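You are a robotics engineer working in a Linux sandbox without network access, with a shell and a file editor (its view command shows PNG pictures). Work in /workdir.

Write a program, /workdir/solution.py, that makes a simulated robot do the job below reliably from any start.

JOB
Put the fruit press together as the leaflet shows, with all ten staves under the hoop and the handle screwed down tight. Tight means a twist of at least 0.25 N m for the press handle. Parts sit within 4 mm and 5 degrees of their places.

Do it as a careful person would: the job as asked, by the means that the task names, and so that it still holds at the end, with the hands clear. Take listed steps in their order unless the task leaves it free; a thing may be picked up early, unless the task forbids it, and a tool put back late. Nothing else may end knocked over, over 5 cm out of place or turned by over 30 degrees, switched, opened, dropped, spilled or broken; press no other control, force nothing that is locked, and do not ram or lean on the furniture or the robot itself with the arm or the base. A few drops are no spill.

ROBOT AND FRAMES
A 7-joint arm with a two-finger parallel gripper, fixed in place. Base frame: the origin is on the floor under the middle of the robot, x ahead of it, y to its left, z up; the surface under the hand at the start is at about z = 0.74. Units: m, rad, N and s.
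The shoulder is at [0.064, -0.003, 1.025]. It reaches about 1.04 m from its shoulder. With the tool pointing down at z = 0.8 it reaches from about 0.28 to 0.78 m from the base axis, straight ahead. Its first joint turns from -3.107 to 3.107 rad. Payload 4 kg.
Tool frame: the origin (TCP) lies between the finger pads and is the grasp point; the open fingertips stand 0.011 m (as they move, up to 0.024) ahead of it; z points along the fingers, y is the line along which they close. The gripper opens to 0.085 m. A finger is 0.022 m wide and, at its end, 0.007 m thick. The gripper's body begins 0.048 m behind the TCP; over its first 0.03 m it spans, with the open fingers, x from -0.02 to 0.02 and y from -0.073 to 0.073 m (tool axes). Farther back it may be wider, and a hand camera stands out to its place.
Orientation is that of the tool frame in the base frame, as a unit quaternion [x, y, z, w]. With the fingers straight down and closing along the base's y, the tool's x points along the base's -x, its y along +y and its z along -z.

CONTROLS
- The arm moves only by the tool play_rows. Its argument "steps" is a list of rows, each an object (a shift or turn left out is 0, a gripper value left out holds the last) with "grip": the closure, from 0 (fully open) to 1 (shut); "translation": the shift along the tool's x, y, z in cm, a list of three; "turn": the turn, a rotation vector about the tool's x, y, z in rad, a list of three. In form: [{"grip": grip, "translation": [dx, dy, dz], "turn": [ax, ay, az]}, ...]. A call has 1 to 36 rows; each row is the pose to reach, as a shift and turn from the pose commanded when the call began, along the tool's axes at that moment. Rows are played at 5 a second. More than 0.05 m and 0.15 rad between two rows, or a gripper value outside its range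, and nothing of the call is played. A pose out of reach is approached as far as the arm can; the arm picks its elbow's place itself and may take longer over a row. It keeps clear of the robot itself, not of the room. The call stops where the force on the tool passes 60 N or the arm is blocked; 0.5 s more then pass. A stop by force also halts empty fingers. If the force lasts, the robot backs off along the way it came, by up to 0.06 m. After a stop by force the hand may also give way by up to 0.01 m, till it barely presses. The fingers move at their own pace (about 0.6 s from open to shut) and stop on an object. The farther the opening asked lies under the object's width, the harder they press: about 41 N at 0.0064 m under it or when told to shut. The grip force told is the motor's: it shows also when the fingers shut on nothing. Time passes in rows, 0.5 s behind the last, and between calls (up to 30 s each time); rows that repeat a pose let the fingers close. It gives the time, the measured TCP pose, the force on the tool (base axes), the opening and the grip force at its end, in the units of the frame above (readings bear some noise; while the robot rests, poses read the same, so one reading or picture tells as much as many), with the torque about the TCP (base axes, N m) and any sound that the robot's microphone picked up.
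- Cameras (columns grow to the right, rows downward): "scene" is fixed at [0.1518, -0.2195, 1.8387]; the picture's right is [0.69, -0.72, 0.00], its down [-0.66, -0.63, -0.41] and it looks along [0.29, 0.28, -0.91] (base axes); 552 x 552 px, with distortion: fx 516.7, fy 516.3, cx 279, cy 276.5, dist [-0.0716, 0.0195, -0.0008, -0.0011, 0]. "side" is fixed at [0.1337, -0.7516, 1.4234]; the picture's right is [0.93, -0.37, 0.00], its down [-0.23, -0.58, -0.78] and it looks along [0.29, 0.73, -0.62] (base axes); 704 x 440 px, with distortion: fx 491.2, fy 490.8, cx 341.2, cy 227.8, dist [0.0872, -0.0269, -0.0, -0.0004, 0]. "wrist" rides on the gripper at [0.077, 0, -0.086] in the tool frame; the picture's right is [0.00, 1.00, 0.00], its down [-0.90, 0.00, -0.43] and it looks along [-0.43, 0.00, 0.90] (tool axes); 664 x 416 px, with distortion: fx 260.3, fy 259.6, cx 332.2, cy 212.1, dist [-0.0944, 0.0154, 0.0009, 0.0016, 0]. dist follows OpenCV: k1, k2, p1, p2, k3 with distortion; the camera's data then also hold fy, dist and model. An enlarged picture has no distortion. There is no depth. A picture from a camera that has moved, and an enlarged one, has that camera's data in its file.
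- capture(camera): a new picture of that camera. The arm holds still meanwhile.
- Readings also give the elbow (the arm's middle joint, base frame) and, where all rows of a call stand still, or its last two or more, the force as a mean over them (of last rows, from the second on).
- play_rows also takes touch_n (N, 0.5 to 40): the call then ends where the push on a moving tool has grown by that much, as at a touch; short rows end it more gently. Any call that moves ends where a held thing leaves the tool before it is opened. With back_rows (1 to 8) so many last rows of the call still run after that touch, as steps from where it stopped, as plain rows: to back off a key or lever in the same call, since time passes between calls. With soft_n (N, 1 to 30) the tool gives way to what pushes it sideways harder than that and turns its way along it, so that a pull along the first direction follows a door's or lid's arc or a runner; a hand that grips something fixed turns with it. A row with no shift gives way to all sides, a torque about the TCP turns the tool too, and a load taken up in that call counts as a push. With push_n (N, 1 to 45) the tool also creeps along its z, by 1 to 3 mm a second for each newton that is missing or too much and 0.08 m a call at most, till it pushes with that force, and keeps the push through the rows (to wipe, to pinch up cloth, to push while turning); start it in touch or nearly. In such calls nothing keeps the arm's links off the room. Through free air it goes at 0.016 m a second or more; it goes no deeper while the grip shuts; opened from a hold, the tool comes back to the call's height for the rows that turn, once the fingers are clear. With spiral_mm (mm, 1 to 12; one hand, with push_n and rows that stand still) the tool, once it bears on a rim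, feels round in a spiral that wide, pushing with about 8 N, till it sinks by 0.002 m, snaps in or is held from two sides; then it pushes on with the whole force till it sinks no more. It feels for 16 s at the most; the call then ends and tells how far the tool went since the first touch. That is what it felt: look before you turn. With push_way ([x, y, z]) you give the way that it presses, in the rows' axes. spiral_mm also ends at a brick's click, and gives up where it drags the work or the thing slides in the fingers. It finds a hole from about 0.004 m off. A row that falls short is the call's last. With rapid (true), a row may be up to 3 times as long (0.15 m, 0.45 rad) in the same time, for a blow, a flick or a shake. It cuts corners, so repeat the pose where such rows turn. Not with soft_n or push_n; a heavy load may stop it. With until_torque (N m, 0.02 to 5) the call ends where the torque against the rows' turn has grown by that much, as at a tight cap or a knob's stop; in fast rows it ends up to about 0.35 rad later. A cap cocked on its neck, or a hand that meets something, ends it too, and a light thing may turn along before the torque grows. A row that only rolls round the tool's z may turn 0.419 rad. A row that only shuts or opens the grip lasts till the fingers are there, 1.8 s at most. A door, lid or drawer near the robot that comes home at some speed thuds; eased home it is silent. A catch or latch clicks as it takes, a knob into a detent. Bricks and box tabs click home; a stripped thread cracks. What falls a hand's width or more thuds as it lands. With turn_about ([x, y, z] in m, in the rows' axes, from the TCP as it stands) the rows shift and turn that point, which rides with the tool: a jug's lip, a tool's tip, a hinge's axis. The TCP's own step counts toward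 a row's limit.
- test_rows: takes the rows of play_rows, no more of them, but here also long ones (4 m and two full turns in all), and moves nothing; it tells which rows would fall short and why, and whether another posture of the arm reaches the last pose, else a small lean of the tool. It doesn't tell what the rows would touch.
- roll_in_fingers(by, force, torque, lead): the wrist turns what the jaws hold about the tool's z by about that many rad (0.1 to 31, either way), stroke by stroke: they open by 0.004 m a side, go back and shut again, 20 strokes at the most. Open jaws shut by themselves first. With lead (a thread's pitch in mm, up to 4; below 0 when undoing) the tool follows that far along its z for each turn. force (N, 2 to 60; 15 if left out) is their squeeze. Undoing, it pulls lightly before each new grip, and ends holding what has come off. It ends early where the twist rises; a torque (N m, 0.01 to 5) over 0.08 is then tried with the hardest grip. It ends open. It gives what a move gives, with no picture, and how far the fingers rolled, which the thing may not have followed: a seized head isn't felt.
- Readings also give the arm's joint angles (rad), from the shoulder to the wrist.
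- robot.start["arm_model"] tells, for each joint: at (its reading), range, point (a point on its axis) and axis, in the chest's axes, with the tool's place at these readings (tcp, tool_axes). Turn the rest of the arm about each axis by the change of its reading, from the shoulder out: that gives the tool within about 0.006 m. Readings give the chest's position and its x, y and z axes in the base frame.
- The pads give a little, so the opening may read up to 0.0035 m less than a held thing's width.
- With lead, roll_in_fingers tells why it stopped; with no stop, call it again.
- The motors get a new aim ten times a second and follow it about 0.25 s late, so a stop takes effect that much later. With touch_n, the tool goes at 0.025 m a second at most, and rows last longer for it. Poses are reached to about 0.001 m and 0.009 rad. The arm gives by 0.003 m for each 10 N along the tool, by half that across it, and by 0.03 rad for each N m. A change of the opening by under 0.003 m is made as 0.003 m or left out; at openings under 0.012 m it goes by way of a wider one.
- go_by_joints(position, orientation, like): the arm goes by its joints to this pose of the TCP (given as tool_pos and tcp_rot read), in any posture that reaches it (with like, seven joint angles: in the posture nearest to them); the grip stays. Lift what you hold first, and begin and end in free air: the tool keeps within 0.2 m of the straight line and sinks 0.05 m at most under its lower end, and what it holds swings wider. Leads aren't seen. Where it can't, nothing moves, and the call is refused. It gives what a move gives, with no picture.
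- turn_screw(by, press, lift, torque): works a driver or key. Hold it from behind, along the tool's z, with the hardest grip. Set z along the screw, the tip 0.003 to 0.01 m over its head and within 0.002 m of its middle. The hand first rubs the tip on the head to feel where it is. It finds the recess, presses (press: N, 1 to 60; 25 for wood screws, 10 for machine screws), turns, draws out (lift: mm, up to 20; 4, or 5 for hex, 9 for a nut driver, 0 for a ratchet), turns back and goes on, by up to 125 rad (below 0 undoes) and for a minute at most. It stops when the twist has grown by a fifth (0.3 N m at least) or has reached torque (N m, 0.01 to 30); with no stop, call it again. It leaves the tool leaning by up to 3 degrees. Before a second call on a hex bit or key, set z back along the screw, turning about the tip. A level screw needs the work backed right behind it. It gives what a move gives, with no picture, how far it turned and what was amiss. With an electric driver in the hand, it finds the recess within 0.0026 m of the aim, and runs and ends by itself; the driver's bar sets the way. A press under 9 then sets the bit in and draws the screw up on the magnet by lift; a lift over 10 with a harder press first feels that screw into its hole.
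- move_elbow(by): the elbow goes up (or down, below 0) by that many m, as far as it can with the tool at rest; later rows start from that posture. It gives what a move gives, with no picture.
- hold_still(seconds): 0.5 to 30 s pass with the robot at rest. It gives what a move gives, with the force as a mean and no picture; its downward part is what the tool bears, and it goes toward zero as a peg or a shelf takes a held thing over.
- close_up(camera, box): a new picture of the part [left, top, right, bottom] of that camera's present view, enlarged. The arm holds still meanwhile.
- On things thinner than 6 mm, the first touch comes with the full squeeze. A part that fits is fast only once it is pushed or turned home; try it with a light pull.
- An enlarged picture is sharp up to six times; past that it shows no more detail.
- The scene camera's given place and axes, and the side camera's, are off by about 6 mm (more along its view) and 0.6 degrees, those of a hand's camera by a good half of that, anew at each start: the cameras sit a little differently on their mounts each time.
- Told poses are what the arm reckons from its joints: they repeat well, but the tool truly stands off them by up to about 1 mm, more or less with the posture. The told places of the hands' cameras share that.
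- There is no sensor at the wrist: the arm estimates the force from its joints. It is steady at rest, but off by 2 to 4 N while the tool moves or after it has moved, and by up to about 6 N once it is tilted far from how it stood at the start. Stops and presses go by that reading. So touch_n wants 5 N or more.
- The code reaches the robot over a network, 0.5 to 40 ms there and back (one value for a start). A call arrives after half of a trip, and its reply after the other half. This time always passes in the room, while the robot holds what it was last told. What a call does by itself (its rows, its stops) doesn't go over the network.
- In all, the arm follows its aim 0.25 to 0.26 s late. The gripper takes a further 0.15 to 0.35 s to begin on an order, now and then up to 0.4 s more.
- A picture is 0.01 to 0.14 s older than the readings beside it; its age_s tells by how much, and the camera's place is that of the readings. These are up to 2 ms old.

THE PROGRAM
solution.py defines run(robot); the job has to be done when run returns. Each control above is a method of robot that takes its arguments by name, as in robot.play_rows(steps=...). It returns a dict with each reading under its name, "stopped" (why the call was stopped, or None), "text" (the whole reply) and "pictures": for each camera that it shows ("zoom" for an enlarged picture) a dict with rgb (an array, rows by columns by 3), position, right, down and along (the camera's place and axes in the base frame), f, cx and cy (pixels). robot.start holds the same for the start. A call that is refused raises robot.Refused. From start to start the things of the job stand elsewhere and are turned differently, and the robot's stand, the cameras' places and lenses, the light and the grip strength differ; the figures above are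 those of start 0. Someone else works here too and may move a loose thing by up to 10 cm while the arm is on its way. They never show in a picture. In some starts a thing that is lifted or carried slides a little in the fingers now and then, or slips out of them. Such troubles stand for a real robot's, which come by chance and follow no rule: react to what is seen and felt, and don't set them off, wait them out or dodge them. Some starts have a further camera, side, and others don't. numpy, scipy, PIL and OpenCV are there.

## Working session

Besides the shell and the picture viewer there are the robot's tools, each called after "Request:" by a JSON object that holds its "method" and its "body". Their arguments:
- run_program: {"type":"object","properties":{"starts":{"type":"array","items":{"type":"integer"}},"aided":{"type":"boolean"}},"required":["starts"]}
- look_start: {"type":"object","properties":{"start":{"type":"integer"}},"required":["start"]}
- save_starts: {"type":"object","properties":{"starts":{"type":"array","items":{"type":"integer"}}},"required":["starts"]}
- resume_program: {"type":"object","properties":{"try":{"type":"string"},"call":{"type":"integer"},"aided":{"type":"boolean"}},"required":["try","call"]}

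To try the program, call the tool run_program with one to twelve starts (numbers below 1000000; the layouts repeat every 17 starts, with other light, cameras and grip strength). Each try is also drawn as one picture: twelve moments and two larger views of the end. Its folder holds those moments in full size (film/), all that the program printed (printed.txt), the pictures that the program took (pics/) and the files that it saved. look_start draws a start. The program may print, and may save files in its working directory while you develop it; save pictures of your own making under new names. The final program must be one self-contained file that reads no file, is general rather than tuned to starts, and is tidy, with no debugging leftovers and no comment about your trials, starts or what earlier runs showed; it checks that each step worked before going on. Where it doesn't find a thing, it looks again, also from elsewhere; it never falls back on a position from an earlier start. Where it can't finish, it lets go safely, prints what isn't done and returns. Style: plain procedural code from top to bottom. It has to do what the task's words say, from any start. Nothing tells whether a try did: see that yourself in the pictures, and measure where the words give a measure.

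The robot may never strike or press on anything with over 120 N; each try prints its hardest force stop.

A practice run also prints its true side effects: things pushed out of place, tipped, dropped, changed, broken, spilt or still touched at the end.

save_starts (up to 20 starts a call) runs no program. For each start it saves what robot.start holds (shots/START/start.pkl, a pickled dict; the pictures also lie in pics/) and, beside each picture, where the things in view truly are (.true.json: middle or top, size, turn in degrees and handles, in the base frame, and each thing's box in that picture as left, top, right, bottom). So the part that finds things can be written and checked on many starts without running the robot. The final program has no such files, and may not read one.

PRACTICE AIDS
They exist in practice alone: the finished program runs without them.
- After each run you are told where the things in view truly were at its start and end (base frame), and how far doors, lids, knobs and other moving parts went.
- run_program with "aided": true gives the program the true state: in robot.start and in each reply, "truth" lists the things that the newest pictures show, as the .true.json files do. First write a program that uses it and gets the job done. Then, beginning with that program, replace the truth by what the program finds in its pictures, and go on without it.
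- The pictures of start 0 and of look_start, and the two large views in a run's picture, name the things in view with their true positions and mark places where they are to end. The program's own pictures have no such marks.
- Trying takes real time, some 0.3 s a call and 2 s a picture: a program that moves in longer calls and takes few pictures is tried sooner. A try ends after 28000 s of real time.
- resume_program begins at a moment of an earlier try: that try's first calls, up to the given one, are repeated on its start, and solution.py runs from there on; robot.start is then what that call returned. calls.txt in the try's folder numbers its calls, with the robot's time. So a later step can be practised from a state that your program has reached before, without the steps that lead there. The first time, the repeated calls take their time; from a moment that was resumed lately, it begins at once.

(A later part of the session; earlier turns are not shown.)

```bash
sed -n 1,520p /workdir/solution.py
```

```text
"""Puts the fruit press together, guided by the camera on the hand.

Order, as on the leaflet: drain plate, pressing disc, two blocks, ten staves,
hoop, collar, handle. Lengths are in metres and angles in radians.
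"""
from contextlib import suppress
from functools import partial
from itertools import combinations, filterfalse, islice, product
from types import SimpleNamespace

import cv2
import numpy as np
from scipy.ndimage import binary_dilation, maximum_filter1d
from scipy.spatial import Delaunay, cKDTree
from scipy.spatial.transform import Rotation

UP = np.array([0.0, 0.0, 1.0])
UPSIDE_DOWN = np.diag([1.0, -1.0, -1.0])

# The arm and the hand.
SHOULDER = np.array([0.06, 0.0, 1.025])
UPPER_ARM, FOREARM, WRIST_TO_TCP = 0.4208, 0.3144, 0.3096
REACH_MIN, REACH_MAX, MOST_WRIST_BEND = 0.255, 0.726, 1.9
FULL_OPENING = 0.085
PALM = 0.048
FAST, SLOW = 0.04, 0.012

# The pan, with heights above the table.
PAN_FLOOR, SPINDLE_TOP, POCKET_RADIUS, POCKET_DEPTH = 0.059, 0.179, 0.066, 0.016
THREAD_START = 0.009

# The handle has to take 0.25 N m; the margin covers the noise of the torque reading.
GOAL_TORQUE = 0.5
MOST_SETBACKS = 12

# Colours as log(red / green), log(green / blue) and log(green) against the table's: least and most.
WOOD = np.array([[0.00, 0.12, -1.2], [0.45, 0.55, 0.9]])
BRASS = np.array([[-0.05, 0.42, -1.4], [0.40, 1.60, 0.9]])
RED = np.array([[0.50, -0.30, -2.5], [2.50, 0.50, 0.3]])
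GREEN = np.array([[-2.0, -0.05, -2.5], [-0.20, 0.80, 0.2]])
BLACK = np.array([[-0.15, -0.30, -2.5], [0.10, 0.05, -0.6]])
STEEL = np.array([[-0.12, -0.30, -0.9], [0.05, -0.03, 1.2]])

state = SimpleNamespace()


class Trouble(Exception):
    """A step did not go as it should."""


# ---------------------------------------------------------------- geometry

def wrap(angle, period=2 * np.pi):
    return (angle + period / 2) % period - period / 2


def turn(vector):
    return Rotation.from_rotvec(vector).as_matrix()


def turn_vector(matrix):
    return Rotation.from_matrix(matrix).as_rotvec()


def heading(angle):
    return np.stack([np.cos(angle), np.sin(angle), np.zeros_like(angle, float)], -1)


def bearing(vector):
    return np.arctan2(vector[1], vector[0])


def norm(vectors):
    return np.linalg.norm(vectors, axis=-1)


def unit(vectors):
    return vectors / np.maximum(norm(vectors), 1e-12)[..., None]


def swing(start, end):
    """The rotation vector that takes one unit vector to another by the shortest way."""
    axis = np.cross(start, end)
    return unit(axis) * np.arctan2(norm(axis), start @ end)


def hand_axes(yaw, pitch=0.0):
    """Fingers down, camera towards yaw; a positive pitch points the fingers that way too."""
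    axes = np.column_stack([heading(yaw), -heading(yaw + np.pi / 2), -UP])
    return axes @ turn([0.0, pitch, 0.0])


def yaw_and_lean(axes):
    lean = swing(-UP, axes[:, 2])
    return bearing(turn(-lean) @ axes[:, 0]), lean


# ------------------------------------------------------------------ motion

def wrist_offset(position, axes):
    return position - WRIST_TO_TCP * axes[:, 2] - SHOULDER


def posture(position, axes):
    """The joint angles, near enough, that give this pose with the elbow up."""
    wrist = wrist_offset(position, axes)
    span = np.clip(norm(wrist), 0.12, UPPER_ARM + FOREARM - 1e-4)
    elbow = np.arccos((span ** 2 - UPPER_ARM ** 2 - FOREARM ** 2) / (2 * UPPER_ARM * FOREARM))
    shoulder = (np.arctan2(norm(wrist[:2]), wrist[2])
                - np.arctan2(FOREARM * np.sin(elbow), UPPER_ARM + FOREARM * np.cos(elbow)))
    local = (turn(UP * bearing(wrist)) @ turn([0.0, shoulder + elbow, 0.0])).T @ axes
    return np.array([bearing(wrist), shoulder, 0.0, elbow, -bearing(local[:, 2]),
                     np.arccos(np.clip(local[2, 2], -1, 1)), np.arctan2(local[2, 1], local[2, 0])])


def reachable(position, axes):
    joints = posture(position, axes)
    return (REACH_MIN <= norm(wrist_offset(position, axes)) <= REACH_MAX
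            and abs(joints[4]) < 1.3 and 0.25 < joints[5] < MOST_WRIST_BEND and abs(joints[6]) < 2.8)


def lean_into_reach(position, axes):
    """Leans a pose about the TCP, just as far as the arm needs."""
    for _ in range(300):
        wrist = wrist_offset(position, axes)
        too_far = norm(wrist) > REACH_MAX or posture(position, axes)[5] > MOST_WRIST_BEND
        if not too_far and norm(wrist) >= REACH_MIN:
            break
        axes = turn(unit(np.cross(axes[:, 2], wrist)) * (0.004 if too_far else -0.004)) @ axes
    return position, axes


def note(reply):
    state.reply = reply
    state.position = np.array(reply["tool_pos"])
    state.axes = Rotation.from_quat(reply["tcp_rot"]).as_matrix()
    state.opening = reply["width"]
    if state.held:
        state.held.position = to_world(state, state.grip.position)
        state.held.axes = state.axes @ state.grip.axes
    return reply


def leg(start, goal, step):
    """Poses along an arc round the shoulder, turning the way round that the last joint allows.

    Start and goal are (position, axes, angle of the last joint).
    """
    ends = []
    for position, axes, joint in (start, goal):
        yaw, lean = yaw_and_lean(axes)
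        about, offset = bearing(wrist_offset(position, axes)) + joint, position - SHOULDER
        ends.append(np.r_[bearing(offset), norm(offset[:2]), offset[2], about + wrap(yaw - about), lean])
    change = ends[1] - ends[0]
    length = norm(change[:3] * [max(ends[0][1], ends[1][1]), 1, 1])
    count = int(max(length / step, np.hypot(change[3], norm(change[4:])) / 0.135)) + 1
    poses = [ends[0] + change * (k + 1) / count for k in range(count)]
    return [(SHOULDER + pose[1] * heading(pose[0]) + pose[2] * UP, turn(pose[4:]) @ hand_axes(pose[3]))
            for pose in poses]


def play(poses, opening=None, **options):
    """Plays poses as rows; False if the arm stopped before the last."""
    for first in range(0, len(poses), 20):
        rows = [{"translation": (100 * state.axes.T @ (position - state.position)).tolist(),
                 "turn": turn_vector(state.axes.T @ axes).tolist()}
                for position, axes in poses[first:first + 20]]
        if opening is not None:
            rows[0]["grip"] = float(np.clip(1 - opening / FULL_OPENING, 0, 1))
        reply = note(state.robot.play_rows(steps=rows, **options))
        if state.held and abs(state.opening - state.width) > 0.003:
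            raise Trouble(f"the {state.held.shape.name} has slipped from the grip")
        position, axes = poses[first + len(rows) - 1]
        if (reply["stopped"] or norm(position - state.position) > 0.012
                or norm(turn_vector(axes @ state.axes.T)) > 0.06):
            return False
    return True


def move(*stations, opening=None, **options):
    """Moves through stations (position, axes, length of a row); False if stopped on the way."""
    poses, last = [], (state.position, state.axes, state.reply["joint angles"][6])
    for position, axes, step in stations:
        position, axes = lean_into_reach(position, axes)
        alike = (abs(bearing(position - SHOULDER) - bearing(last[0] - SHOULDER)) < 0.1
                 and norm(turn_vector(axes @ last[1].T)) < 0.2)
        goal = (position, axes, last[2] if alike else posture(position, axes)[6])
        poses += [lean_into_reach(*pose) for pose in leg(last, goal, step)]
        last = goal
    return play(poses, opening, **options)


def set_opening(opening):
    note(state.robot.play_rows(steps=[{"grip": float(np.clip(1 - opening / FULL_OPENING, 0, 1))}]))


def lookout(azimuth, radius, pitch):
    """A pose high above everything on the table."""
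    return np.r_[SHOULDER[:2], state.table + 0.41] + radius * heading(azimuth), hand_axes(azimuth, pitch)


def raise_elbow(limit):
    """Takes the elbow back up if the upper arm has rolled past a limit."""
    if abs(state.reply["joint angles"][2]) > limit:
        with suppress(state.robot.Refused):
            note(state.robot.move_elbow(by=0.3))


def route(position, axes, opening=None):
    """Moves by way of the free air above the press, and keeps back from the leaflet; False if stopped."""
    level = state.table + SPINDLE_TOP + (0.125 if state.held and state.held.shape is STAVE else 0.07)
    stations = []
    for end, end_axes in ((state.position, state.axes), (position, axes)):
        high = np.r_[end[:2], max(end[2], level)]
        back = max(norm((high - SHOULDER)[:2]) - 0.62, 0.0) * heading(bearing(high - SHOULDER))
        stations.append([(end, end_axes, 0.025), (high, end_axes, FAST), (high - back, end_axes, FAST)])
    return move(*stations[0][1:], *stations[1][::-1], opening=opening)


def untwist(limit):
    """Brings the arm back to its plain posture, high above the table, if it has rolled or its wrist has flipped."""
    joints = state.reply["joint angles"]
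    if abs(joints[2]) > limit or joints[5] < 0:
        position, axes = lookout(bearing(state.position - SHOULDER), 0.42, 0.0)
        route(position, state.axes)
        if state.position[2] > state.table + 0.3:
            with suppress(state.robot.Refused):
                note(state.robot.go_by_joints(position=position.tolist(), like=posture(position, axes).tolist(),
                                              orientation=Rotation.from_matrix(axes).as_quat().tolist()))


def travel(position, axes, opening=None):
    """Goes to a pose; where the arm's joints can't follow, puts its posture right and tries again."""
    for limit in (1.2, 0.5, 0.0):
        if not state.held:
            untwist(limit)
        if route(position, axes, opening):
            raise_elbow(0.9)
            return
        if state.reply["stopped"]:
            break
        raise_elbow(0.2)
    raise Trouble("the arm was stopped on its way")


def rise(height):
    """Goes straight up until the TCP is so high above the table."""
    for _ in range(3):
        if move((np.r_[state.position[:2], max(state.table + height, state.position[2])], state.axes, 0.025)):
            return
        if state.reply["stopped"]:
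            break
        raise_elbow(0.2)
    raise Trouble("the hand was stopped on its way up")


# ------------------------------------------------------------------ shapes
# A shape's origin is the middle of its underside. Its edges are rows of a point and a direction.

def line(start, end, spacing=0.003):
    start, end = np.array(start), np.array(end)
    count = max(6, round(norm(end - start) / spacing))
    shares = (np.arange(count)[:, None] + 0.5) / count
    return np.c_[start + shares * (end - start), np.tile(unit(end - start), (count, 1))]


def outline(corners):
    return np.vstack([line(corners[k - 1], corners[k]) for k in range(len(corners))])


def rectangle(half_x, half_y, height, middle=0.0):
    return np.array([[middle + i * half_x, j * half_y, height] for i, j in ((1, 1), (1, -1), (-1, -1), (-1, 1))])


def circle(radius, height):
    angles = np.linspace(0, 2 * np.pi, int(20 + 900 * radius), endpoint=False)
    return np.array([np.r_[radius * heading(a) + height * UP, heading(a + np.pi / 2)] for a in angles])


def make_shape(name, tint, face, rings=(), boxes=(), edges=(), period=0.0, count=1, reversible=False,
               bevel=0.001, countersink=0.0):
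    """Rings are (bore, radius, bottom, top), boxes (half x, half y, bottom, top).

    The face is the height at which the shape shows best from above, and the
    period is the turn after which it looks the same again (0 if it is round).
    A reversible shape is the same upside down.
    """
    edges, hull = list(edges), []
    for radius in sorted({ring[1] for ring in rings}):
        bottom, *_, top = (height for ring in rings if ring[1] == radius for height in ring[2:])
        edges += [circle(radius, bottom or bevel), circle(radius, top - bevel)]
        hull += [circle(radius, height) for height in np.arange(top, bottom, -0.008)]
    height = max(solid[3] for solid in (*rings, *boxes))
    if rings and rings[-1][0]:
        edges += [circle(rings[-1][0] + countersink, height), circle(rings[0][0], countersink)]
    hull = np.vstack(edges + hull)[:, :3]
    shape = SimpleNamespace(name=name, tint=tint, face=face, rings=rings, boxes=boxes, edges=np.vstack(edges),
                            period=period, count=count, reversible=reversible, bevel=bevel, height=height,
                            radius=norm(hull[:, :2]).max())
    points = np.random.default_rng(0).uniform(hull.min(0), hull.max(0), (4000, 3))
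    shape.core = points[inside(shape, points)][:200]
    shape.hull = np.vstack([hull, shape.core])
    return shape


def inside(shape, points):
    x, y, z = np.moveaxis(points, -1, 0)
    off_axis, within = np.hypot(x, y), np.zeros(x.shape, bool)
    for bore, radius, bottom, top in shape.rings:
        within |= (off_axis >= bore) & (off_axis < radius) & (z > max(bottom, shape.bevel)) & (z < top - shape.bevel)
    for half_x, half_y, bottom, top in shape.boxes:
        within |= (abs(x) < half_x) & (abs(y) < half_y) & (z > bottom) & (z < top)
    return within


def lever_arms(shape):
    """How far a shape reaches out from each of its axes through its middle."""
    return np.hypot(shape.radius, np.array([1, 1, 0]) * shape.height / 2)


def stave_shape():
    foot, ankle = rectangle(0.004, 0.014, 0.0), rectangle(0.006, 0.016, 0.003)
    neck, top = rectangle(0.006, 0.016, 0.092), rectangle(0.004, 0.014, 0.095)
    edges = [outline(corners) for corners in (foot, ankle, neck, top)]
    edges += [line(low, high, 0.005) for low, high in zip(ankle, neck)]
    return make_shape("stave", WOOD, 0.093, edges=edges, period=np.pi, count=10, reversible=True,
                      boxes=[(0.006, 0.016, 0.003, 0.092), (0.004, 0.014, 0.0, 0.095)])


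def pan_shape():
    edges = [circle(0.0959, 0.064), circle(0.0912, 0.064)]
    for k in range(10):
        pocket = rectangle(0.0064, 0.0164, PAN_FLOOR, POCKET_RADIUS)
        edges.append(outline(pocket @ turn(UP * k * np.pi / 5).T))
    return make_shape("pan", GREEN, 0.0595, edges=edges, period=np.pi / 5,
                      rings=[(0.0, 0.006, PAN_FLOOR, SPINDLE_TOP)], boxes=[(0.042, 0.042, 0.0, PAN_FLOOR)])


def handle_shape():
    edges = [line([i * 0.02, y, 0.013], [i * 0.05, y, 0.013]) for i in (-1, 1) for y in (-0.0055, 0.0055)]
    return make_shape("handle", RED, 0.015, edges=edges, period=np.pi, reversible=True,
                      rings=[(0.0064, 0.016, 0.0, 0.026)], boxes=[(0.066, 0.004, 0.009, 0.017)])


def rack_shape():
    edges = [outline(rectangle(0.025, 0.112, height)) for height in (0.0, 0.024)]
    edges += [line([x, -0.112, 0.024], [x, 0.112, 0.024]) for x in (-0.0165, 0.0165)]
    edges += [line([-0.0165, y + side, 0.024], [0.0165, y + side, 0.024])
              for y in 0.048 * np.arange(-2, 3) for side in (-0.0065, 0.0065)]
    return make_shape("rack", WOOD, 0.0235, edges=edges, period=np.pi, count=2, boxes=[(0.025, 0.112, 0.0, 0.0235)])


PAN, STAVE, HANDLE, RACK = pan_shape(), stave_shape(), handle_shape(), rack_shape()
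PLATE = make_shape("drain plate", STEEL, 0.003, [(0.0067, 0.056, 0.0, 0.004), (0.0067, 0.015, 0.004, 0.018)],
                   bevel=0.0003)
DISC = make_shape("pressing disc", WOOD, 0.015, [(0.0067, 0.056, 0.0, 0.016), (0.0067, 0.02, 0.016, 0.028)])
BLOCK = make_shape("block", WOOD, 0.023, [(0.0067, 0.026, 0.0, 0.024)], count=2, reversible=True,
                   bevel=0.0015, countersink=0.0019)
HOOP = make_shape("hoop", BLACK, 0.018, [(0.075, 0.079, 0.0, 0.014), (0.065, 0.079, 0.014, 0.019)], bevel=0.0003)
COLLAR = make_shape("collar", BRASS, 0.011, [(0.0066, 0.016, 0.0, 0.012)], reversible=True, countersink=0.0014)
ASSEMBLY = (PLATE, DISC, BLOCK, STAVE, HOOP, COLLAR, HANDLE)
SEARCH_ORDER = (RACK, HOOP, DISC, PLATE, HANDLE, BLOCK, COLLAR, STAVE)


def hand_boxes(opening):
    """The room that the hand takes, as the low and high corners of boxes in (x, |y|, z) of the tool."""
    half, tip = opening / 2, fingertip(opening)
    return np.array([[[-0.011, half, tip - 0.02], [0.011, half + 0.008, tip]],
                     [[-0.011, half, tip - 0.036], [0.011, half + 0.02, tip - 0.02]],
                     [[-0.02, half, tip - 0.06], [0.02, half + 0.034, tip - 0.036]],
                     [[-0.02, 0.0, -0.1], [0.02, 0.074, -PALM]],
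                     [[-0.038, 0.0, -0.14], [0.038, 0.038, -0.082]],
                     [[-0.06, 0.0, -0.11], [0.0, 0.018, -0.075]],
                     [[0.065, 0.0, -0.14], [0.1, 0.022, -0.078]],
                     [[-0.047, 0.0, -0.38], [0.047, 0.047, -0.13]],
                     [[0.0, 0.0, -0.165], [0.08, 0.047, -0.13]]])


def fingertip(opening):
    """How far the fingertips stand ahead of the TCP."""
    return np.sqrt(0.05715 ** 2 - (opening / 2 - 0.0052) ** 2) - 0.0323


def distance_to_boxes(boxes, points):
    """Points are in tool axes; the distance is negative inside a box."""
    folded = np.stack([points[..., 0], abs(points[..., 1]), points[..., 2]], -1)[..., None, :]
    beyond = np.maximum(boxes[:, 0] - folded, folded - boxes[:, 1])
    return (norm(np.maximum(beyond, 0)) + np.minimum(beyond.max(-1), 0)).min(-1)


def make_thing(shape, position, axes):
    return SimpleNamespace(shape=shape, position=np.array(position, float), axes=axes,
                           placed=False, resting=False, quality=0.0)


def middle_of(thing):
    return thing.position + thing.shape.height / 2 * thing.axes[:, 2]


def stands(thing):
    return thing.axes[2, 2] > 0.995 and thing.position[2] < state.table + 0.004


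def right_way_up(thing):
    """The higher end of a reversible thing counts as its top."""
    if thing.shape.reversible and thing.axes[2, 2] < 0:
        thing.position, thing.axes = to_world(thing, thing.shape.height * UP), thing.axes @ UPSIDE_DOWN


def hulls(things):
    return np.vstack([to_world(thing, thing.shape.hull) for thing in things])


def level_distance(cloud, points):
    """How far each point is from the nearest of a cloud, seen from above."""
    return cKDTree(cloud[:, :2]).query(points[..., :2])[0]


def to_world(frame, points):
    return frame.position + points @ frame.axes.T


def to_local(frame, points):
    return (points - frame.position) @ frame.axes


def relative(frame, thing):
    return SimpleNamespace(position=to_local(frame, thing.position), axes=frame.axes.T @ thing.axes)


# ---------------------------------------------------------------- pictures

SIGHT_STEPS = np.r_[0.0008, 0.002, np.arange(0.004, 0.13, 0.004)]


def make_view(picture):
    """A picture with its edges: their strength, and their direction as a doubled angle."""
    image = cv2.GaussianBlur(np.sqrt(picture["rgb"].astype(np.float32) + 4), (0, 0), 0.8)
    slopes = doubled_slopes(image)
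    return SimpleNamespace(
        rgb=picture["rgb"], image=image, slopes=slopes, grain=np.sqrt(np.median(norm(slopes))) + 0.01,
        told=np.array(picture["position"]), focal=picture["f"], centre=np.array([picture["cx"], picture["cy"]]),
        told_axes=np.column_stack([picture["right"], picture["down"], picture["along"]]),
        hand=SimpleNamespace(position=state.position, axes=state.axes), opening=state.opening)


def look(box):
    return make_view(state.robot.close_up(camera="wrist", box=[int(side) for side in box])["pictures"]["zoom"])


def look_at(thing, margin=0.012):
    """An enlarged picture that holds a thing and a margin round it."""
    local = to_local(state.lens, to_local(state, to_world(thing, thing.shape.edges[:, :3])))
    slopes = local[:, :2] / np.maximum(local[:, 2:], 0.01)
    pixels = state.lens.centre + state.lens.focal * slopes / (1 + 0.09 * norm(slopes)[:, None] ** 2)
    pixels = np.clip(pixels, 0, state.lens.size)
    extent = np.ptp(pixels, axis=0) + 2 * margin * state.lens.focal / np.median(local[:, 2])
    size = state.lens.size * np.clip((extent / state.lens.size).max(), 0.25, 1.0)
    corner = np.clip((pixels.min(0) + pixels.max(0) - size) / 2, 0, state.lens.size - size)
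    return look([*corner, *(corner + size)])


def doubled_slopes(image):
    dx, dy = (cv2.Sobel(image, cv2.CV_32F, k, 1 - k, scale=1 / 8) for k in (1, 0))
    return np.dstack([(dx * dx - dy * dy).sum(2), (2 * dx * dy).sum(2)])


def camera_of(view):
    """The true place and axes of the camera, with the error of its mount taken out."""
    return SimpleNamespace(position=view.told + view.told_axes @ state.mount[:3],
                           axes=view.told_axes @ turn(state.mount[3:]))


def project(view, points):
    local = to_local(camera_of(view), points)
    return (view.centre + view.focal * local[..., :2] / np.maximum(local[..., 2:], 1e-3)).astype(np.float32)


def in_picture(view, pixels):
    return ((pixels > 2) & (pixels < np.array(view.rgb.shape[1::-1]) - 3)).all(-1)


def pixels_of(view, points):
    """Which points are in the picture, and their rows and columns."""
    pixels = project(view, points)
    seen = in_picture(view, pixels)
    return seen, *np.rint(pixels[seen, ::-1]).astype(int).T


def visible_edges(view, thing):
    """The points and directions of a thing's edges that nothing known hides from the camera."""
    eye = camera_of(view).position
    edges, local_eye = [thing.shape.edges], to_local(thing, eye)
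    for _, radius, bottom, top in thing.shape.rings:
        if norm(local_eye[:2]) > radius and top - bottom > 0.008:
            for side in (-1, 1):
                flank = radius * heading(bearing(local_eye) + side * np.arccos(radius / norm(local_eye[:2])))
                edges.append(line(flank + bottom * UP, flank + top * UP))
    edges = np.vstack(edges)
    points, ways = to_world(thing, edges[:, :3]), edges[:, 3:] @ thing.axes.T
    shown = in_picture(view, project(view, points))
    points, ways = points[shown], ways[shown]
    if not len(points):
        return points, ways
    sight = points[:, None] + unit(eye - points)[:, None] * SIGHT_STEPS[:, None]
    hidden, spine = inside(thing.shape, to_local(thing, sight)).any(1), sight.mean(0)
    for other in state.things:
        room = lever_arms(other.shape)[0] + 2 * lever_arms(thing.shape)[0]
        if other is not thing and norm(spine - middle_of(other)).min() < room:
            hidden |= inside(other.shape, to_local(other, sight[:, 1:])).any(1)
    if project(view, points)[:, 1].max() > project(view, to_world(view.hand, np.array([0.02, 0.0, 0.03])))[1]:
        sight = points[:, None] + (eye - points)[:, None] * np.linspace(0.0, 0.8, 40)[:, None]
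        hidden |= (distance_to_boxes(hand_boxes(view.opening)[:3], to_local(view.hand, sight)) < 0.001).any(1)
    return points[~hidden], ways[~hidden]


def find_edges(view, thing, reach):
    """Searches the picture across each visible edge point.

    Gives the points, the directions across them, the offsets that were tried,
```

```bash
sed -n 520,1040p /workdir/solution.py
```

```text
    Gives the points, the directions across them, the offsets that were tried,
    a weight for each offset at which an edge lies, and the size of a pixel there.
    """
    points, ways = visible_edges(view, thing)
    if not len(points):
        return None
    rays = points - camera_of(view).position
    across = unit(np.cross(rays, ways))
    offsets = np.linspace(-reach, reach, 2 * round(reach / 0.00012) + 1)
    pixels = project(view, points[:, None] + across[:, None] * offsets[:, None])
    angles = 2 * bearing((project(view, points + 0.002 * ways) - project(view, points)).T)
    slopes = cv2.remap(view.slopes, pixels, None, cv2.INTER_CUBIC)
    strength = np.sqrt(np.maximum(-slopes[..., 0] * np.cos(angles)[:, None]
                                  - slopes[..., 1] * np.sin(angles)[:, None], 0)) / view.grain
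    peaks = (strength == maximum_filter1d(strength, 5)) & (strength > 2.0)
    peaks[:, [0, -1]] = False
    return points, across, offsets, peaks * strength / (strength + 5), np.median(norm(rays)) / view.focal


def motion_rows(points, across, pivot):
    """How far edge points go across their edges for a shift and turn in a pivot's axes."""
    return np.c_[across @ pivot.axes, np.cross(points - pivot.position, across) @ pivot.axes]


def displace(thing, pivot, motion):
    rotation = turn(pivot.axes @ motion[3:])
    thing.position = pivot.position + pivot.axes @ motion[:3] + rotation @ (thing.position - pivot.position)
    thing.axes = rotation @ thing.axes


def search(views, thing, pivot, slack, tolerance):
    """Moves a thing to the best of many poses within the slack (three shifts, three turns)."""
    reach = min(max(slack[:3]) + max(slack[3:]) * 0.05, 0.02) + 2 * tolerance
    motions = np.random.default_rng(0).uniform(-1, 1, (3000, 6)) * slack
    motions[:1000] *= 0.35
    scores = np.zeros(len(motions))
    for found in filter(None, (find_edges(view, thing, reach) for view in views)):
        points, across, offsets, weights, _ = found
        nearness = np.zeros_like(weights)
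        for shift in range(-int(tolerance / 0.00006), int(tolerance / 0.00006) + 1):
            fall = np.exp(-0.5 * (shift * 0.00012 / tolerance) ** 2)
            nearness = np.maximum(nearness, np.roll(np.pad(weights, ((0, 0), (0, 40))), shift, 1)[:, :-40] * fall)
        moves = motion_rows(points, across, pivot) @ motions.T
        columns = np.clip(np.rint((moves + reach) / (offsets[1] - offsets[0])), 0, len(offsets) - 1)
        scores += np.take_along_axis(nearness, columns.astype(int), 1).sum(0)
    displace(thing, pivot, motions[np.argmax(scores)])


def refine(views, thing, pivot, slack, tolerances, mount_slack=0.0):
    """Draws a thing's edges onto those in the pictures; gives the share that meet one."""
    scale = np.r_[slack, np.array([1, 1, 1, 3, 3, 3]) * mount_slack]
    gone = np.zeros(12)
    for tolerance in tolerances:
        rows, misses, trusts, hits = [np.zeros((0, 12))], [[]], [[]], [[]]
        for view in views:
            found = find_edges(view, thing, 3 * tolerance + 0.001)
            if found:
                points, across, offsets, weights, pixel = found
                spread = max(tolerance, 0.7 * pixel)
                weights = weights * np.exp(-0.5 * (offsets / spread) ** 2)
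                rows.append(np.c_[motion_rows(points, across, pivot), -motion_rows(points, across, camera_of(view))])
                misses.append(weights ** 2 @ offsets / ((weights ** 2).sum(1) + 1e-30))
                trusts.append(weights.max(1) / spread ** 2)
                hits.append((weights.max(1) > 0) & (abs(misses[-1]) < 1.5 * spread))
        rows, misses, trusts = np.vstack(rows) * scale, np.concatenate(misses), np.concatenate(trusts)
        step = np.linalg.solve(rows.T * trusts @ rows + np.eye(12), rows.T * trusts @ misses - gone)
        gone += step
        displace(thing, pivot, (step * scale)[:6])
        state.mount = state.mount + (step * scale)[6:]
    return np.concatenate(hits).sum() / max(len(misses), 30)


def level_pivot(thing):
    return SimpleNamespace(position=middle_of(thing), axes=np.eye(3))


def own_pivot(thing):
    return SimpleNamespace(position=middle_of(thing), axes=thing.axes)


def locate(views, thing, shift, spin):
    """Finds a thing that rests within so much shift and spin of where it was thought to be."""
    slack = np.array([shift, shift, 0, 0, 0, spin if thing.shape.period else 0])
    search(views, thing, level_pivot(thing), slack, max(0.0005, shift / 7))
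    return refine(views, thing, level_pivot(thing), slack, [0.0008, 0.0005, 0.0004])


def is_at(views, thing, goal):
    """Supposes a thing to be at a place, and tells whether the pictures bear that out."""
    thing.position, thing.axes = goal.position, goal.axes
    slack = np.array([0.002, 0.002, 0.002, 0.02, 0.02, 0.13 if thing.shape is HANDLE else 0.02])
    search(views, thing, level_pivot(thing), slack, 0.0007)
    quality = refine(views, thing, level_pivot(thing), slack, [0.001, 0.0007, 0.0005, 0.0004])
    miss, thing.position = norm(thing.position - goal.position), goal.position
    thing.axes = goal.axes
    return quality > (0.62 if thing.shape is HOOP else 0.78) and miss < 0.005


# ------------------------------------------------------------------ survey

CELL, MAP_CORNER, MAP_SIZE = 0.002, np.array([0.08, -0.75]), (520, 780)


def cell_points(rows, columns, height):
    return np.c_[MAP_CORNER + CELL * np.c_[columns, rows], np.full(len(rows), state.table + height)]


def flatten(view, height):
    """A picture laid onto a level plane at a height above the table, and the cells that it covers."""
    camera = camera_of(view)
    lens = np.array([[view.focal, 0, view.centre[0]], [0, view.focal, view.centre[1]], [0, 0, 1]])
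    corner = np.r_[MAP_CORNER, state.table + height] - camera.position
    warp = lens @ camera.axes.T @ np.column_stack([[CELL, 0, 0], [0, CELL, 0], corner])
    flat = cv2.warpPerspective(view.image, warp, MAP_SIZE, flags=cv2.INTER_LINEAR | cv2.WARP_INVERSE_MAP)
    rows, columns = np.ogrid[:MAP_SIZE[1], :MAP_SIZE[0]]
    ahead = warp[2, 0] * columns + warp[2, 1] * rows + warp[2, 2] > 0.05
    near = np.hypot(corner[0] + CELL * columns, corner[1] + CELL * rows) < -1.1 * corner[2]
    return flat, (cv2.erode(flat[..., 0], np.ones((5, 5))) > 1.9) & ahead & near


def table_colour(views):
    flats = [flatten(view, 0.0) for view in views]
    middle = norm(cell_points(*np.indices(MAP_SIZE[::-1]).reshape(2, -1), 0.0)[:, :2] - [0.6, 0.0]) < 0.35
    return np.median(np.vstack([flat[covered & middle.reshape(covered.shape)] for flat, covered in flats]), 0)


def has_tint(pixels, tint):
    red, green, blue = np.moveaxis(2 * np.log(np.maximum(pixels, 1) / state.white), -1, 0)
    colour = np.stack([red - green, green - blue, green], -1)
    return ((colour > tint[0]) & (colour < tint[1])).all(-1)


def tinted(views, points, tint):
    """For each point, the share of its images that have a tint."""
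    hits, count = np.zeros((2, len(points)))
    for view in views:
        seen, rows, columns = pixels_of(view, points)
        hits[seen] += has_tint(view.image[rows, columns], tint)
        count += seen
    return hits / (count + 0.5)


def focus(views, height, tint):
    """The colour and the edges that all views agree on at one height."""
    total, count = np.zeros(MAP_SIZE[::-1] + (3,), np.float32), np.zeros(MAP_SIZE[::-1], np.float32)
    for view in views:
        flat, covered = flatten(view, height)
        slopes = doubled_slopes(flat)[covered]
        slopes /= norm(slopes)[:, None] + (5 * view.grain) ** 2
        total[covered] += np.c_[has_tint(flat[covered], tint), slopes]
        count += covered
    return total / (count[..., None] + 0.5)


def rest_on_table(shape, spot, axes):
    """A thing in this attitude with its middle over a spot of the table."""
    below_middle = spot - axes[:, 2] * [1, 1, 0] * shape.height / 2
    return make_thing(shape, below_middle - UP * min(0.0, (shape.hull @ axes[2]).min()), axes)


def template(shape, axes, height):
    """What a shape in this attitude, resting on the table, looks like at a height."""
    thing = rest_on_table(shape, np.zeros(3), axes)
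    points, ways = to_world(thing, shape.edges[:, :3]), shape.edges[:, 3:] @ axes.T
    half = int(abs(points[:, :2]).max() / CELL) + 8
    kernel = np.zeros((2 * half + 1, 2 * half + 1, 3), np.float32)
    level = abs(points[:, 2] - height) < 0.0035
    columns, rows = (np.rint(points[level, :2] / CELL).astype(int) + half).T
    angles = 2 * bearing(ways[level].T)
    np.add.at(kernel, (rows, columns), -np.c_[0 * angles, np.cos(angles), np.sin(angles)] / len(angles))
    rows, columns = np.indices(kernel.shape[:2])
    grid = np.dstack([(columns - half) * CELL, (rows - half) * CELL, np.full(rows.shape, height - 0.001)])
    face = inside(shape, to_local(thing, grid))
    kernel[..., 0] = face / face.sum()
    return kernel


def proposals(views, shape, attitude, height, count):
    """The likeliest places for a shape that rests on the table in an attitude, best first."""
    plane = focus(views, height, shape.tint)
    step = np.clip(0.009 / np.ptp(shape.hull @ attitude[:2].T, axis=0).max(), 0.06, 0.2)
    best, yaws = np.zeros((2, *plane.shape[:2]), np.float32)
    for yaw in np.arange(0, shape.period or step, step):
        kernel = template(shape, turn(UP * yaw) @ attitude, height)
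        colour, *edges = (cv2.filter2D(plane[..., k], -1, kernel[..., k]) for k in range(3))
        scores = colour ** 2 * (edges[0] + edges[1])
        yaws[scores > best] = yaw
        best = np.maximum(best, scores)
    rows, columns = np.nonzero((best == cv2.dilate(best, np.ones((13, 13)))) & (best > 0.01))
    spots = cell_points(rows, columns, 0.0)
    things = (rest_on_table(shape, spots[k], turn(UP * yaws[rows[k], columns[k]]) @ attitude)
              for k in np.argsort(-best[rows, columns]))
    return list(islice(filterfalse(overlaps, things), count))


def survey(shift):
    """Pictures of the whole table, from an inner and an outer arc."""
    side = 1 if state.position[1] > 0 else -1
    inner = [(0.9, 0.39, 0.0), (0.5, 0.36, -0.12), (0.25, 0.39, 0.0), (-0.25, 0.39, 0.0), (-0.5, 0.36, -0.12),
             (-0.9, 0.39, 0.0)]
    outer = [(azimuth, 0.47, 0.5) for azimuth in (-1.0, -0.5, 0.0, 0.5, 1.0)]
    views = []
    for azimuth, radius, pitch in inner + outer:
        travel(*lookout(side * azimuth + shift, radius, pitch), FULL_OPENING)
        views += [look(np.tile(state.lens.size, 2) * box) for box in ([0, 0, 0.57, 0.57], [0.43, 0, 1, 0.57])]
    return views


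def press_views(pan, margin):
    """Enlarged pictures of the pan from all round."""
    views = []
    for swivel, pitch in ((-2.2, 0.0), (-1.2, 0.5), (-0.5, 0.0), (0.5, 0.5), (1.2, 0.0), (2.2, 0.2)):
        axes = hand_axes(bearing(pan.position - SHOULDER) + swivel, pitch)
        travel(pan.position + (SPINDLE_TOP + 0.058 + margin) * UP - (0.03 + 0.12 * pitch) * axes[:, 0] * [1, 1, 0],
               axes, FULL_OPENING)
        views.append(look_at(pan, margin))
    return views


def find_pan(views):
    """Finds the pan, and takes it as the gauge for the camera's mount and the table's height."""
    state.white = table_colour(views)
    for pan in proposals(views, PAN, np.eye(3), PAN.face, 1):
        locate(views, pan, 0.005, 0.1)
        slack = np.array([0.004, 0.004, 0.004, 0, 0, 0.03])
        if refine(views, pan, level_pivot(pan), slack, np.geomspace(0.005, 0.0005, 16), 0.004) < 0.6:
            break
        close = press_views(pan, 0.012)
        quality = refine(views + close, pan, level_pivot(pan), slack, np.geomspace(0.004, 0.0003, 14), 0.004)
        if quality > 0.6:
            pan.placed, state.pan, state.things, state.table = True, pan, [pan], pan.position[2]
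            state.spout = max(bearing(pan.axes[:, 0]) + (np.arange(10) + 0.5) * np.pi / 5, key=lambda yaw: tinted(
                views, pan.position + 0.05 * UP + np.outer([0.11, 0.115, 0.12], heading(yaw)), GREEN).sum())
            return
    raise Trouble("the pan is not to be seen")


def matched_points(views):
    """Points in space at which features of two pictures meet."""
    sift, marks, points = cv2.SIFT_create(1200), [], [np.zeros((0, 3))]
    for view in views:
        spots, codes = sift.detectAndCompute(cv2.cvtColor(view.rgb, cv2.COLOR_RGB2GRAY), None)
        if len(spots) > 1:
            camera = camera_of(view)
            rays = np.c_[(cv2.KeyPoint_convert(spots) - view.centre) / view.focal, np.ones(len(spots))]
            marks.append((camera.position, unit(rays @ camera.axes.T), codes))
    for (eye, rays, codes), (other_eye, other_rays, other_codes) in combinations(marks, 2):
        for best, second in cv2.BFMatcher().knnMatch(codes, other_codes, 2):
            if best.distance < 0.75 * second.distance and norm(eye - other_eye) > 0.1:
                both = np.column_stack([rays[best.queryIdx], -other_rays[best.trainIdx]])
                lengths = np.linalg.lstsq(both, other_eye - eye, rcond=None)[0]
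                if norm(eye + both @ lengths - other_eye) < 0.0015 and lengths.min() > 0.1:
                    points.append(eye + lengths[0] * both[:, 0])
    return np.vstack(points)


def find_leaflet(views):
    """Points all over the leaflet, which is the steep plane that holds most features."""
    points = matched_points(views)
    points = points[(points[:, 2] > state.table + 0.035) & (norm(points - state.pan.position) > 0.15)]
    if len(points) < 20:
        return np.zeros((0, 3))
    first, second, third = points[np.random.default_rng(0).integers(len(points), size=(3, 2000))]
    normals = unit(np.cross(second - first, third - first))
    on_plane = abs(normals @ points.T - (normals * first).sum(1)[:, None]) < 0.005
    best = np.argmax(on_plane.sum(1) * (abs(normals[:, 2]) < 0.8) * (norm(normals) > 0.5))
    points, across = points[on_plane[best]], unit(np.cross(normals[best], UP))
    slope = np.cross(across, normals[best])
    middle = np.median(points, 0)
    along = np.sort((points - middle) @ across)
    low, high = max(np.split(along, np.nonzero(np.diff(along) > 0.09)[0] + 1), key=len)[[0, -1]]
    return np.array([middle + a * across + (state.table + z - middle[2]) / slope[2] * slope
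                     for a in np.arange(low - 0.04, high + 0.04, 0.01) for z in np.arange(0, 0.32, 0.01)])


def resting_guesses(views, shape, attitude, height):
    """Loose things of a shape that may rest on the table in an attitude."""
    guesses = proposals(views, shape, attitude, height, 2 * unseen(shape) + 3)
    for thing in guesses:
        thing.quality, thing.resting = locate(views, thing, 0.003, 0.12), True
    return guesses


def close_views(thing):
    """Enlarged pictures of a thing from two sides."""
    offset, views = middle_of(thing) - SHOULDER, []
    radius = np.clip(norm(offset[:2]) - 0.1, 0.36, 0.6)
    for side in (-1, 1):
        position = np.r_[SHOULDER[:2], state.table + 0.28] + radius * heading(bearing(offset) + side * 0.12 / radius)
        way = middle_of(thing) - position
        travel(position, hand_axes(bearing(way), np.clip(np.arctan2(norm(way[:2]) - 0.08, 0.36) + 0.1, 0, 0.7)),
               FULL_OPENING)
        views.append(look_at(thing, 0.025))
    return views


def accept(guesses, least):
    """Takes the best guesses for things.

    One that has fallen, fits less than well, or is where the hand has been before gets a closer look first.
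    """
    checked = []
    while guesses := [thing for thing in guesses
                      if thing.quality > least and unseen(thing.shape) and not overlaps(thing)]:
        best = max(guesses, key=lambda thing: thing.quality + 0.04 * thing.resting)
        place = middle_of(best)
        plain = stands(best) and best.quality > 0.72 and all(norm(place - old) > 0.02 for old in state.visited)
        if plain or id(best) in checked:
            state.things.append(best)
            continue
        views = close_views(best)
        if not best.resting:
            try_attitudes(views, best)
        for thing in guesses:
            if norm(middle_of(thing) - place) < 0.025:
                quality = locate(views, thing, 0.003, 0.05) if thing.resting else settle(views, thing)
                needed = (0.78 if thing.shape is STAVE else 0.68) - 0.04 * min(state.misses, 3)
                thing.quality = quality if quality > needed else 0.0
                checked.append(id(thing))


def find_arrived(views, shape):
    """Finds a part that has dropped into its place by itself."""
    for goal in goals_on_press(shape)[:12 if shape.period else 1]:
        thing = make_thing(shape, goal.position, goal.axes)
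        if is_at(views, thing, goal):
            thing.placed = True
            state.things.append(thing)
            return


def unseen(shape):
    return shape.count - sum(thing.shape is shape for thing in state.things)


def unknown_wood(views, margin):
    """Wooden things on the table that lie more than a margin from all known ones."""
    wood = cell_points(*(2 * np.array(np.nonzero(focus(views, 0.02, WOOD)[::2, ::2, 0] > 0.7))), 0.024)
    return wood[level_distance(hulls(state.things), wood) > margin]


def map_clutter(views):
    """Notes what else stands in the hand's way: the leaflet, the pan's wall and spout, and unknown wooden things."""
    rim = np.vstack([outline(rectangle(0.016, 0.013, 0.056, 0.11)), circle(0.096, 0.056)])[:, :3]
    skirt = [state.pan.position + rim @ turn(UP * state.spout).T - drop * UP for drop in np.arange(0, 0.05, 0.012)]
    state.clutter = np.vstack([unknown_wood(views, 0.014), *skirt, find_leaflet(views)])


def overlaps(thing):
    """Whether a thing would take up the room of the table or of a known thing."""
    return to_world(thing, thing.shape.core)[:, 2].min() < state.table - 0.006 or any(
        inside(one.shape, to_local(one, to_world(other, other.shape.core))).mean() > 0.1
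        for known in state.things if norm(known.position - thing.position) < 0.25
        for one, other in ((thing, known), (known, thing)))


# ------------------------------------------------------------ fallen parts

VOXEL, SPACE_CORNER, SPACE_SIZE = 0.003, np.array([0.15, -0.68, -0.003]), np.array([300, 454, 66])
ON_ITS_SIDE = turn([0.0, np.pi / 2, 0.0])


def voxel_points(voxels):
    return (SPACE_CORNER + state.table * UP + VOXEL * voxels).astype(np.float32)


def in_batches(function, size, *arrays):
    return np.concatenate([function(*(array[k:k + size] for array in arrays)) for k in range(0, len(arrays[0]), size)])


def unexplained_edges(view):
    """A picture's edges, weak and strong alike, but for those of known things; blurred a little."""
    field = (view.slopes / (norm(view.slopes)[..., None] + (3 * view.grain) ** 2)).astype(np.float32)
    for thing in state.things:
        points = visible_edges(view, thing)[0]
        for column, row in project(view, points[tinted([view], points, thing.shape.tint) > 0]):
            cv2.circle(field, (round(column), round(row)), round(0.007 * view.focal), 0, -1)
    return cv2.GaussianBlur(field, (0, 0), 0.003 * view.focal)


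def edge_tensors(views, points):
    """For each point a matrix A; d A d is large if the views agree on an edge there that runs along d."""
    total, count = np.zeros((len(points), 3, 3), np.float32), np.zeros(len(points), np.float32)
    for view in views:
        camera, (seen, rows, columns) = camera_of(view), pixels_of(view, points)
        field = unexplained_edges(view)[rows, columns]
        rays = unit(points[seen] - camera.position)
        across = unit(np.cross(rays, heading(bearing(field.T) / 2 + np.pi / 2) @ camera.axes.T))
        for sign, way in ((1, np.cross(across, rays)), (-1, across)):
            way = (way * np.sqrt(norm(field))[:, None]).astype(np.float32)
            total[seen] += sign * way[:, :, None] * way[:, None]
        count += seen
    return total / (count[:, None, None] + 0.5)


def unexplained_space(views, tint, reach):
    """The colour and the edges in the voxels of a tint within reach of the pan, but for those of known things."""
    coarse = voxel_points(2 * np.indices(SPACE_SIZE // 2, np.int16).reshape(3, -1).T + 0.5)
    off_pan = norm((coarse - state.pan.position)[:, :2])
    wanted = (off_pan < 0.13) | (off_pan < reach) & (coarse[:, 2] < state.table + 0.1)
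    wanted[wanted] = in_batches(lambda points: tinted(views, points, tint) > 0.5, 200000, coarse[wanted])
    wanted[wanted] = level_distance(state.foreign, coarse[wanted]) > 0.03
    voxels = np.argwhere(np.kron(binary_dilation(wanted.reshape(SPACE_SIZE // 2)), np.ones((2, 2, 2), bool)))
    for thing in state.things:
        voxels = voxels[~inside(thing.shape, to_local(thing, voxel_points(voxels)))]
    index = np.zeros(SPACE_SIZE, np.int32)
    index[tuple(voxels.T)] = 1 + np.arange(len(voxels))
    points = voxel_points(np.vstack([-SPACE_SIZE, voxels]))
    return SimpleNamespace(points=points, index=index, tints=tinted(views, points, tint),
                           tensors=edge_tensors(views, points))


def likeness(space, shape, positions, attitudes):
    """How well each of many poses of a shape fits the edges and the colour in space."""
    def cells(points):
        voxels = (positions[:, None] + points @ attitudes.swapaxes(1, 2) - voxel_points(0)) / VOXEL
        return space.index[tuple(np.clip(voxels + 0.5, 0, SPACE_SIZE - 1).astype(int).T)].T

    marks = shape.edges[np.linspace(0, len(shape.edges) - 1, 56).astype(int)]
    ways = marks[:, 3:] @ attitudes.swapaxes(1, 2)
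    edges = np.einsum("nki,nkij,nkj->n", ways, space.tensors[cells(marks[:, :3])], ways) / len(marks)
    return np.maximum(edges, 0) * space.tints[cells(shape.core[:24])].mean(1)


def random_frames(ways):
    across = unit(np.cross(ways, state.chance.normal(size=ways.shape)))
    return np.stack([ways, across, np.cross(ways, across)], -1).astype(np.float32)


def draw_poses(space, shape, count):
    """Poses that lay some edge of a shape along some edge in space."""
    strengths, ways = np.linalg.eigh(space.tensors)
    weights = np.clip(strengths[:, 2], 0.01, 0.4).astype(float) ** 3
    seeds = state.chance.choice(len(weights), count, p=weights / weights.sum())
    marks = shape.edges[state.chance.integers(len(shape.edges), size=count)]
    attitudes = (random_frames(ways[seeds, :, 2] * state.chance.choice([-1, 1], (count, 1)))
                 @ random_frames(marks[:, 3:]).swapaxes(1, 2))
    return space.points[seeds] - (attitudes @ marks[:, :3, None])[..., 0], attitudes


def by_merit(scores, places, discount):
    """The order from best to worst, with a discount for each better one at about the same place."""
    cells = np.floor(places / 0.04) @ [1, 100, 10000]
    order = np.lexsort((-scores, cells))
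    rivals = np.arange(len(order)) - np.searchsorted(cells[order], cells[order])
    return order[np.argsort(-scores[order] * discount ** rivals)]


def likely_poses(space, shape):
    """Draws many poses, and lets the better ones climb to the best fit near them."""
    positions, attitudes = draw_poses(space, shape, 200000)
    scores = in_batches(partial(likeness, space, shape), 4000, positions, attitudes)
    for count, step in zip(np.geomspace(8000, 1000, 50).astype(int), np.geomspace(0.004, 0.001, 50)):
        best = by_merit(scores, positions + shape.height / 2 * attitudes[..., 2], 1 - 20 / count)[:count]
        positions, attitudes, scores = positions[best], attitudes[best], scores[best]
        shifts, turns = state.chance.normal(size=(2, count, 3)) * state.chance.choice([0, step], (2, count, 3))
        turned = attitudes @ turn(turns / lever_arms(shape))
        moved = positions + (attitudes @ shifts[..., None])[..., 0] + shape.height / 2 * (attitudes - turned)[..., 2]
        gains = in_batches(partial(likeness, space, shape), 4000, moved, turned) - scores
        better = gains > 0
        positions[better], attitudes[better], scores[better] = moved[better], turned[better], (scores + gains)[better]
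    things, trees, corners = [], [], shape.hull[::len(shape.hull) // 16]
    for k in np.argsort(-scores):
        thing = make_thing(shape, positions[k], turn(turn_vector(attitudes[k])))
        rivals = [tree for other, tree in zip(things, trees) if norm(middle_of(other) - middle_of(thing)) < 0.03]
        if (len(things) < 24 and len(rivals) < 5 and not overlaps(thing)
                and all(tree.query(to_world(thing, corners))[0].max() > 0.006 for tree in rivals)):
            right_way_up(thing)
            things.append(thing)
            trees.append(cKDTree(hulls([thing])))
    return things


def settle(views, thing):
    """Fits a thing that may lie in any attitude to the pictures; gives the quality of the fit."""
    slack = 0.002 * np.r_[1, 1, 1, 1 / lever_arms(thing.shape)]
    for lengthwise in (0.0, thing.shape.height / 7):
        pivot = own_pivot(thing)
        search(views, thing, pivot, np.r_[0, 0, lengthwise, 0, 0, 0] if lengthwise else slack, 0.0007)
        quality = refine(views, thing, pivot, slack, [0.001, 0.0007, 0.0005])
    return quality


def try_attitudes(views, thing):
    """Tries poses round about that of a fallen thing, and takes the first that fits the pictures really well."""
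    for trial in range(40):
        guess = make_thing(thing.shape, thing.position, thing.axes)
        motion = 0.002 * np.r_[1, 1, 1, 5 / lever_arms(thing.shape)] * state.chance.normal(size=6)
        displace(guess, own_pivot(guess), motion * (trial > 0))
        settle(views, guess)
        if settle(views, guess) > 0.85 and not overlaps(guess):
            right_way_up(guess)
            thing.position, thing.axes = guess.position, guess.axes
            return


def fallen_guesses(views, shape, reach):
    """Loose parts of a shape in any attitude, within reach of the pan."""
    guesses = likely_poses(unexplained_space(views, shape.tint, reach), shape)
    for thing in guesses:
        thing.quality = settle(views, thing)
    if shape is STAVE:
        guesses += resting_guesses(views, shape, ON_ITS_SIDE, 0.012)
        guesses += resting_guesses(views, shape, ON_ITS_SIDE @ turn(UP * np.pi / 2), 0.032)
    return [thing for thing in guesses if level_distance(state.foreign, middle_of(thing)) > 0.03
            and norm((middle_of(thing) - state.pan.position)[:2]) < reach]


def find_fallen(views, reach):
    """Searches for the parts that are still missing, for as long as that turns up more."""
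    known = 0
    while known < len(state.things):
        known = len(state.things)
        for shape in filter(unseen, SEARCH_ORDER[:0:-1]):
            accept(fallen_guesses(views, shape, reach), 0.55)


def find_parts(shift):
    """Finds the parts that are not yet on the press, and looks into the press for any that is missing.

    The first survey also tells over what part of the table the parts are spread, and what wood is not of the job.
```

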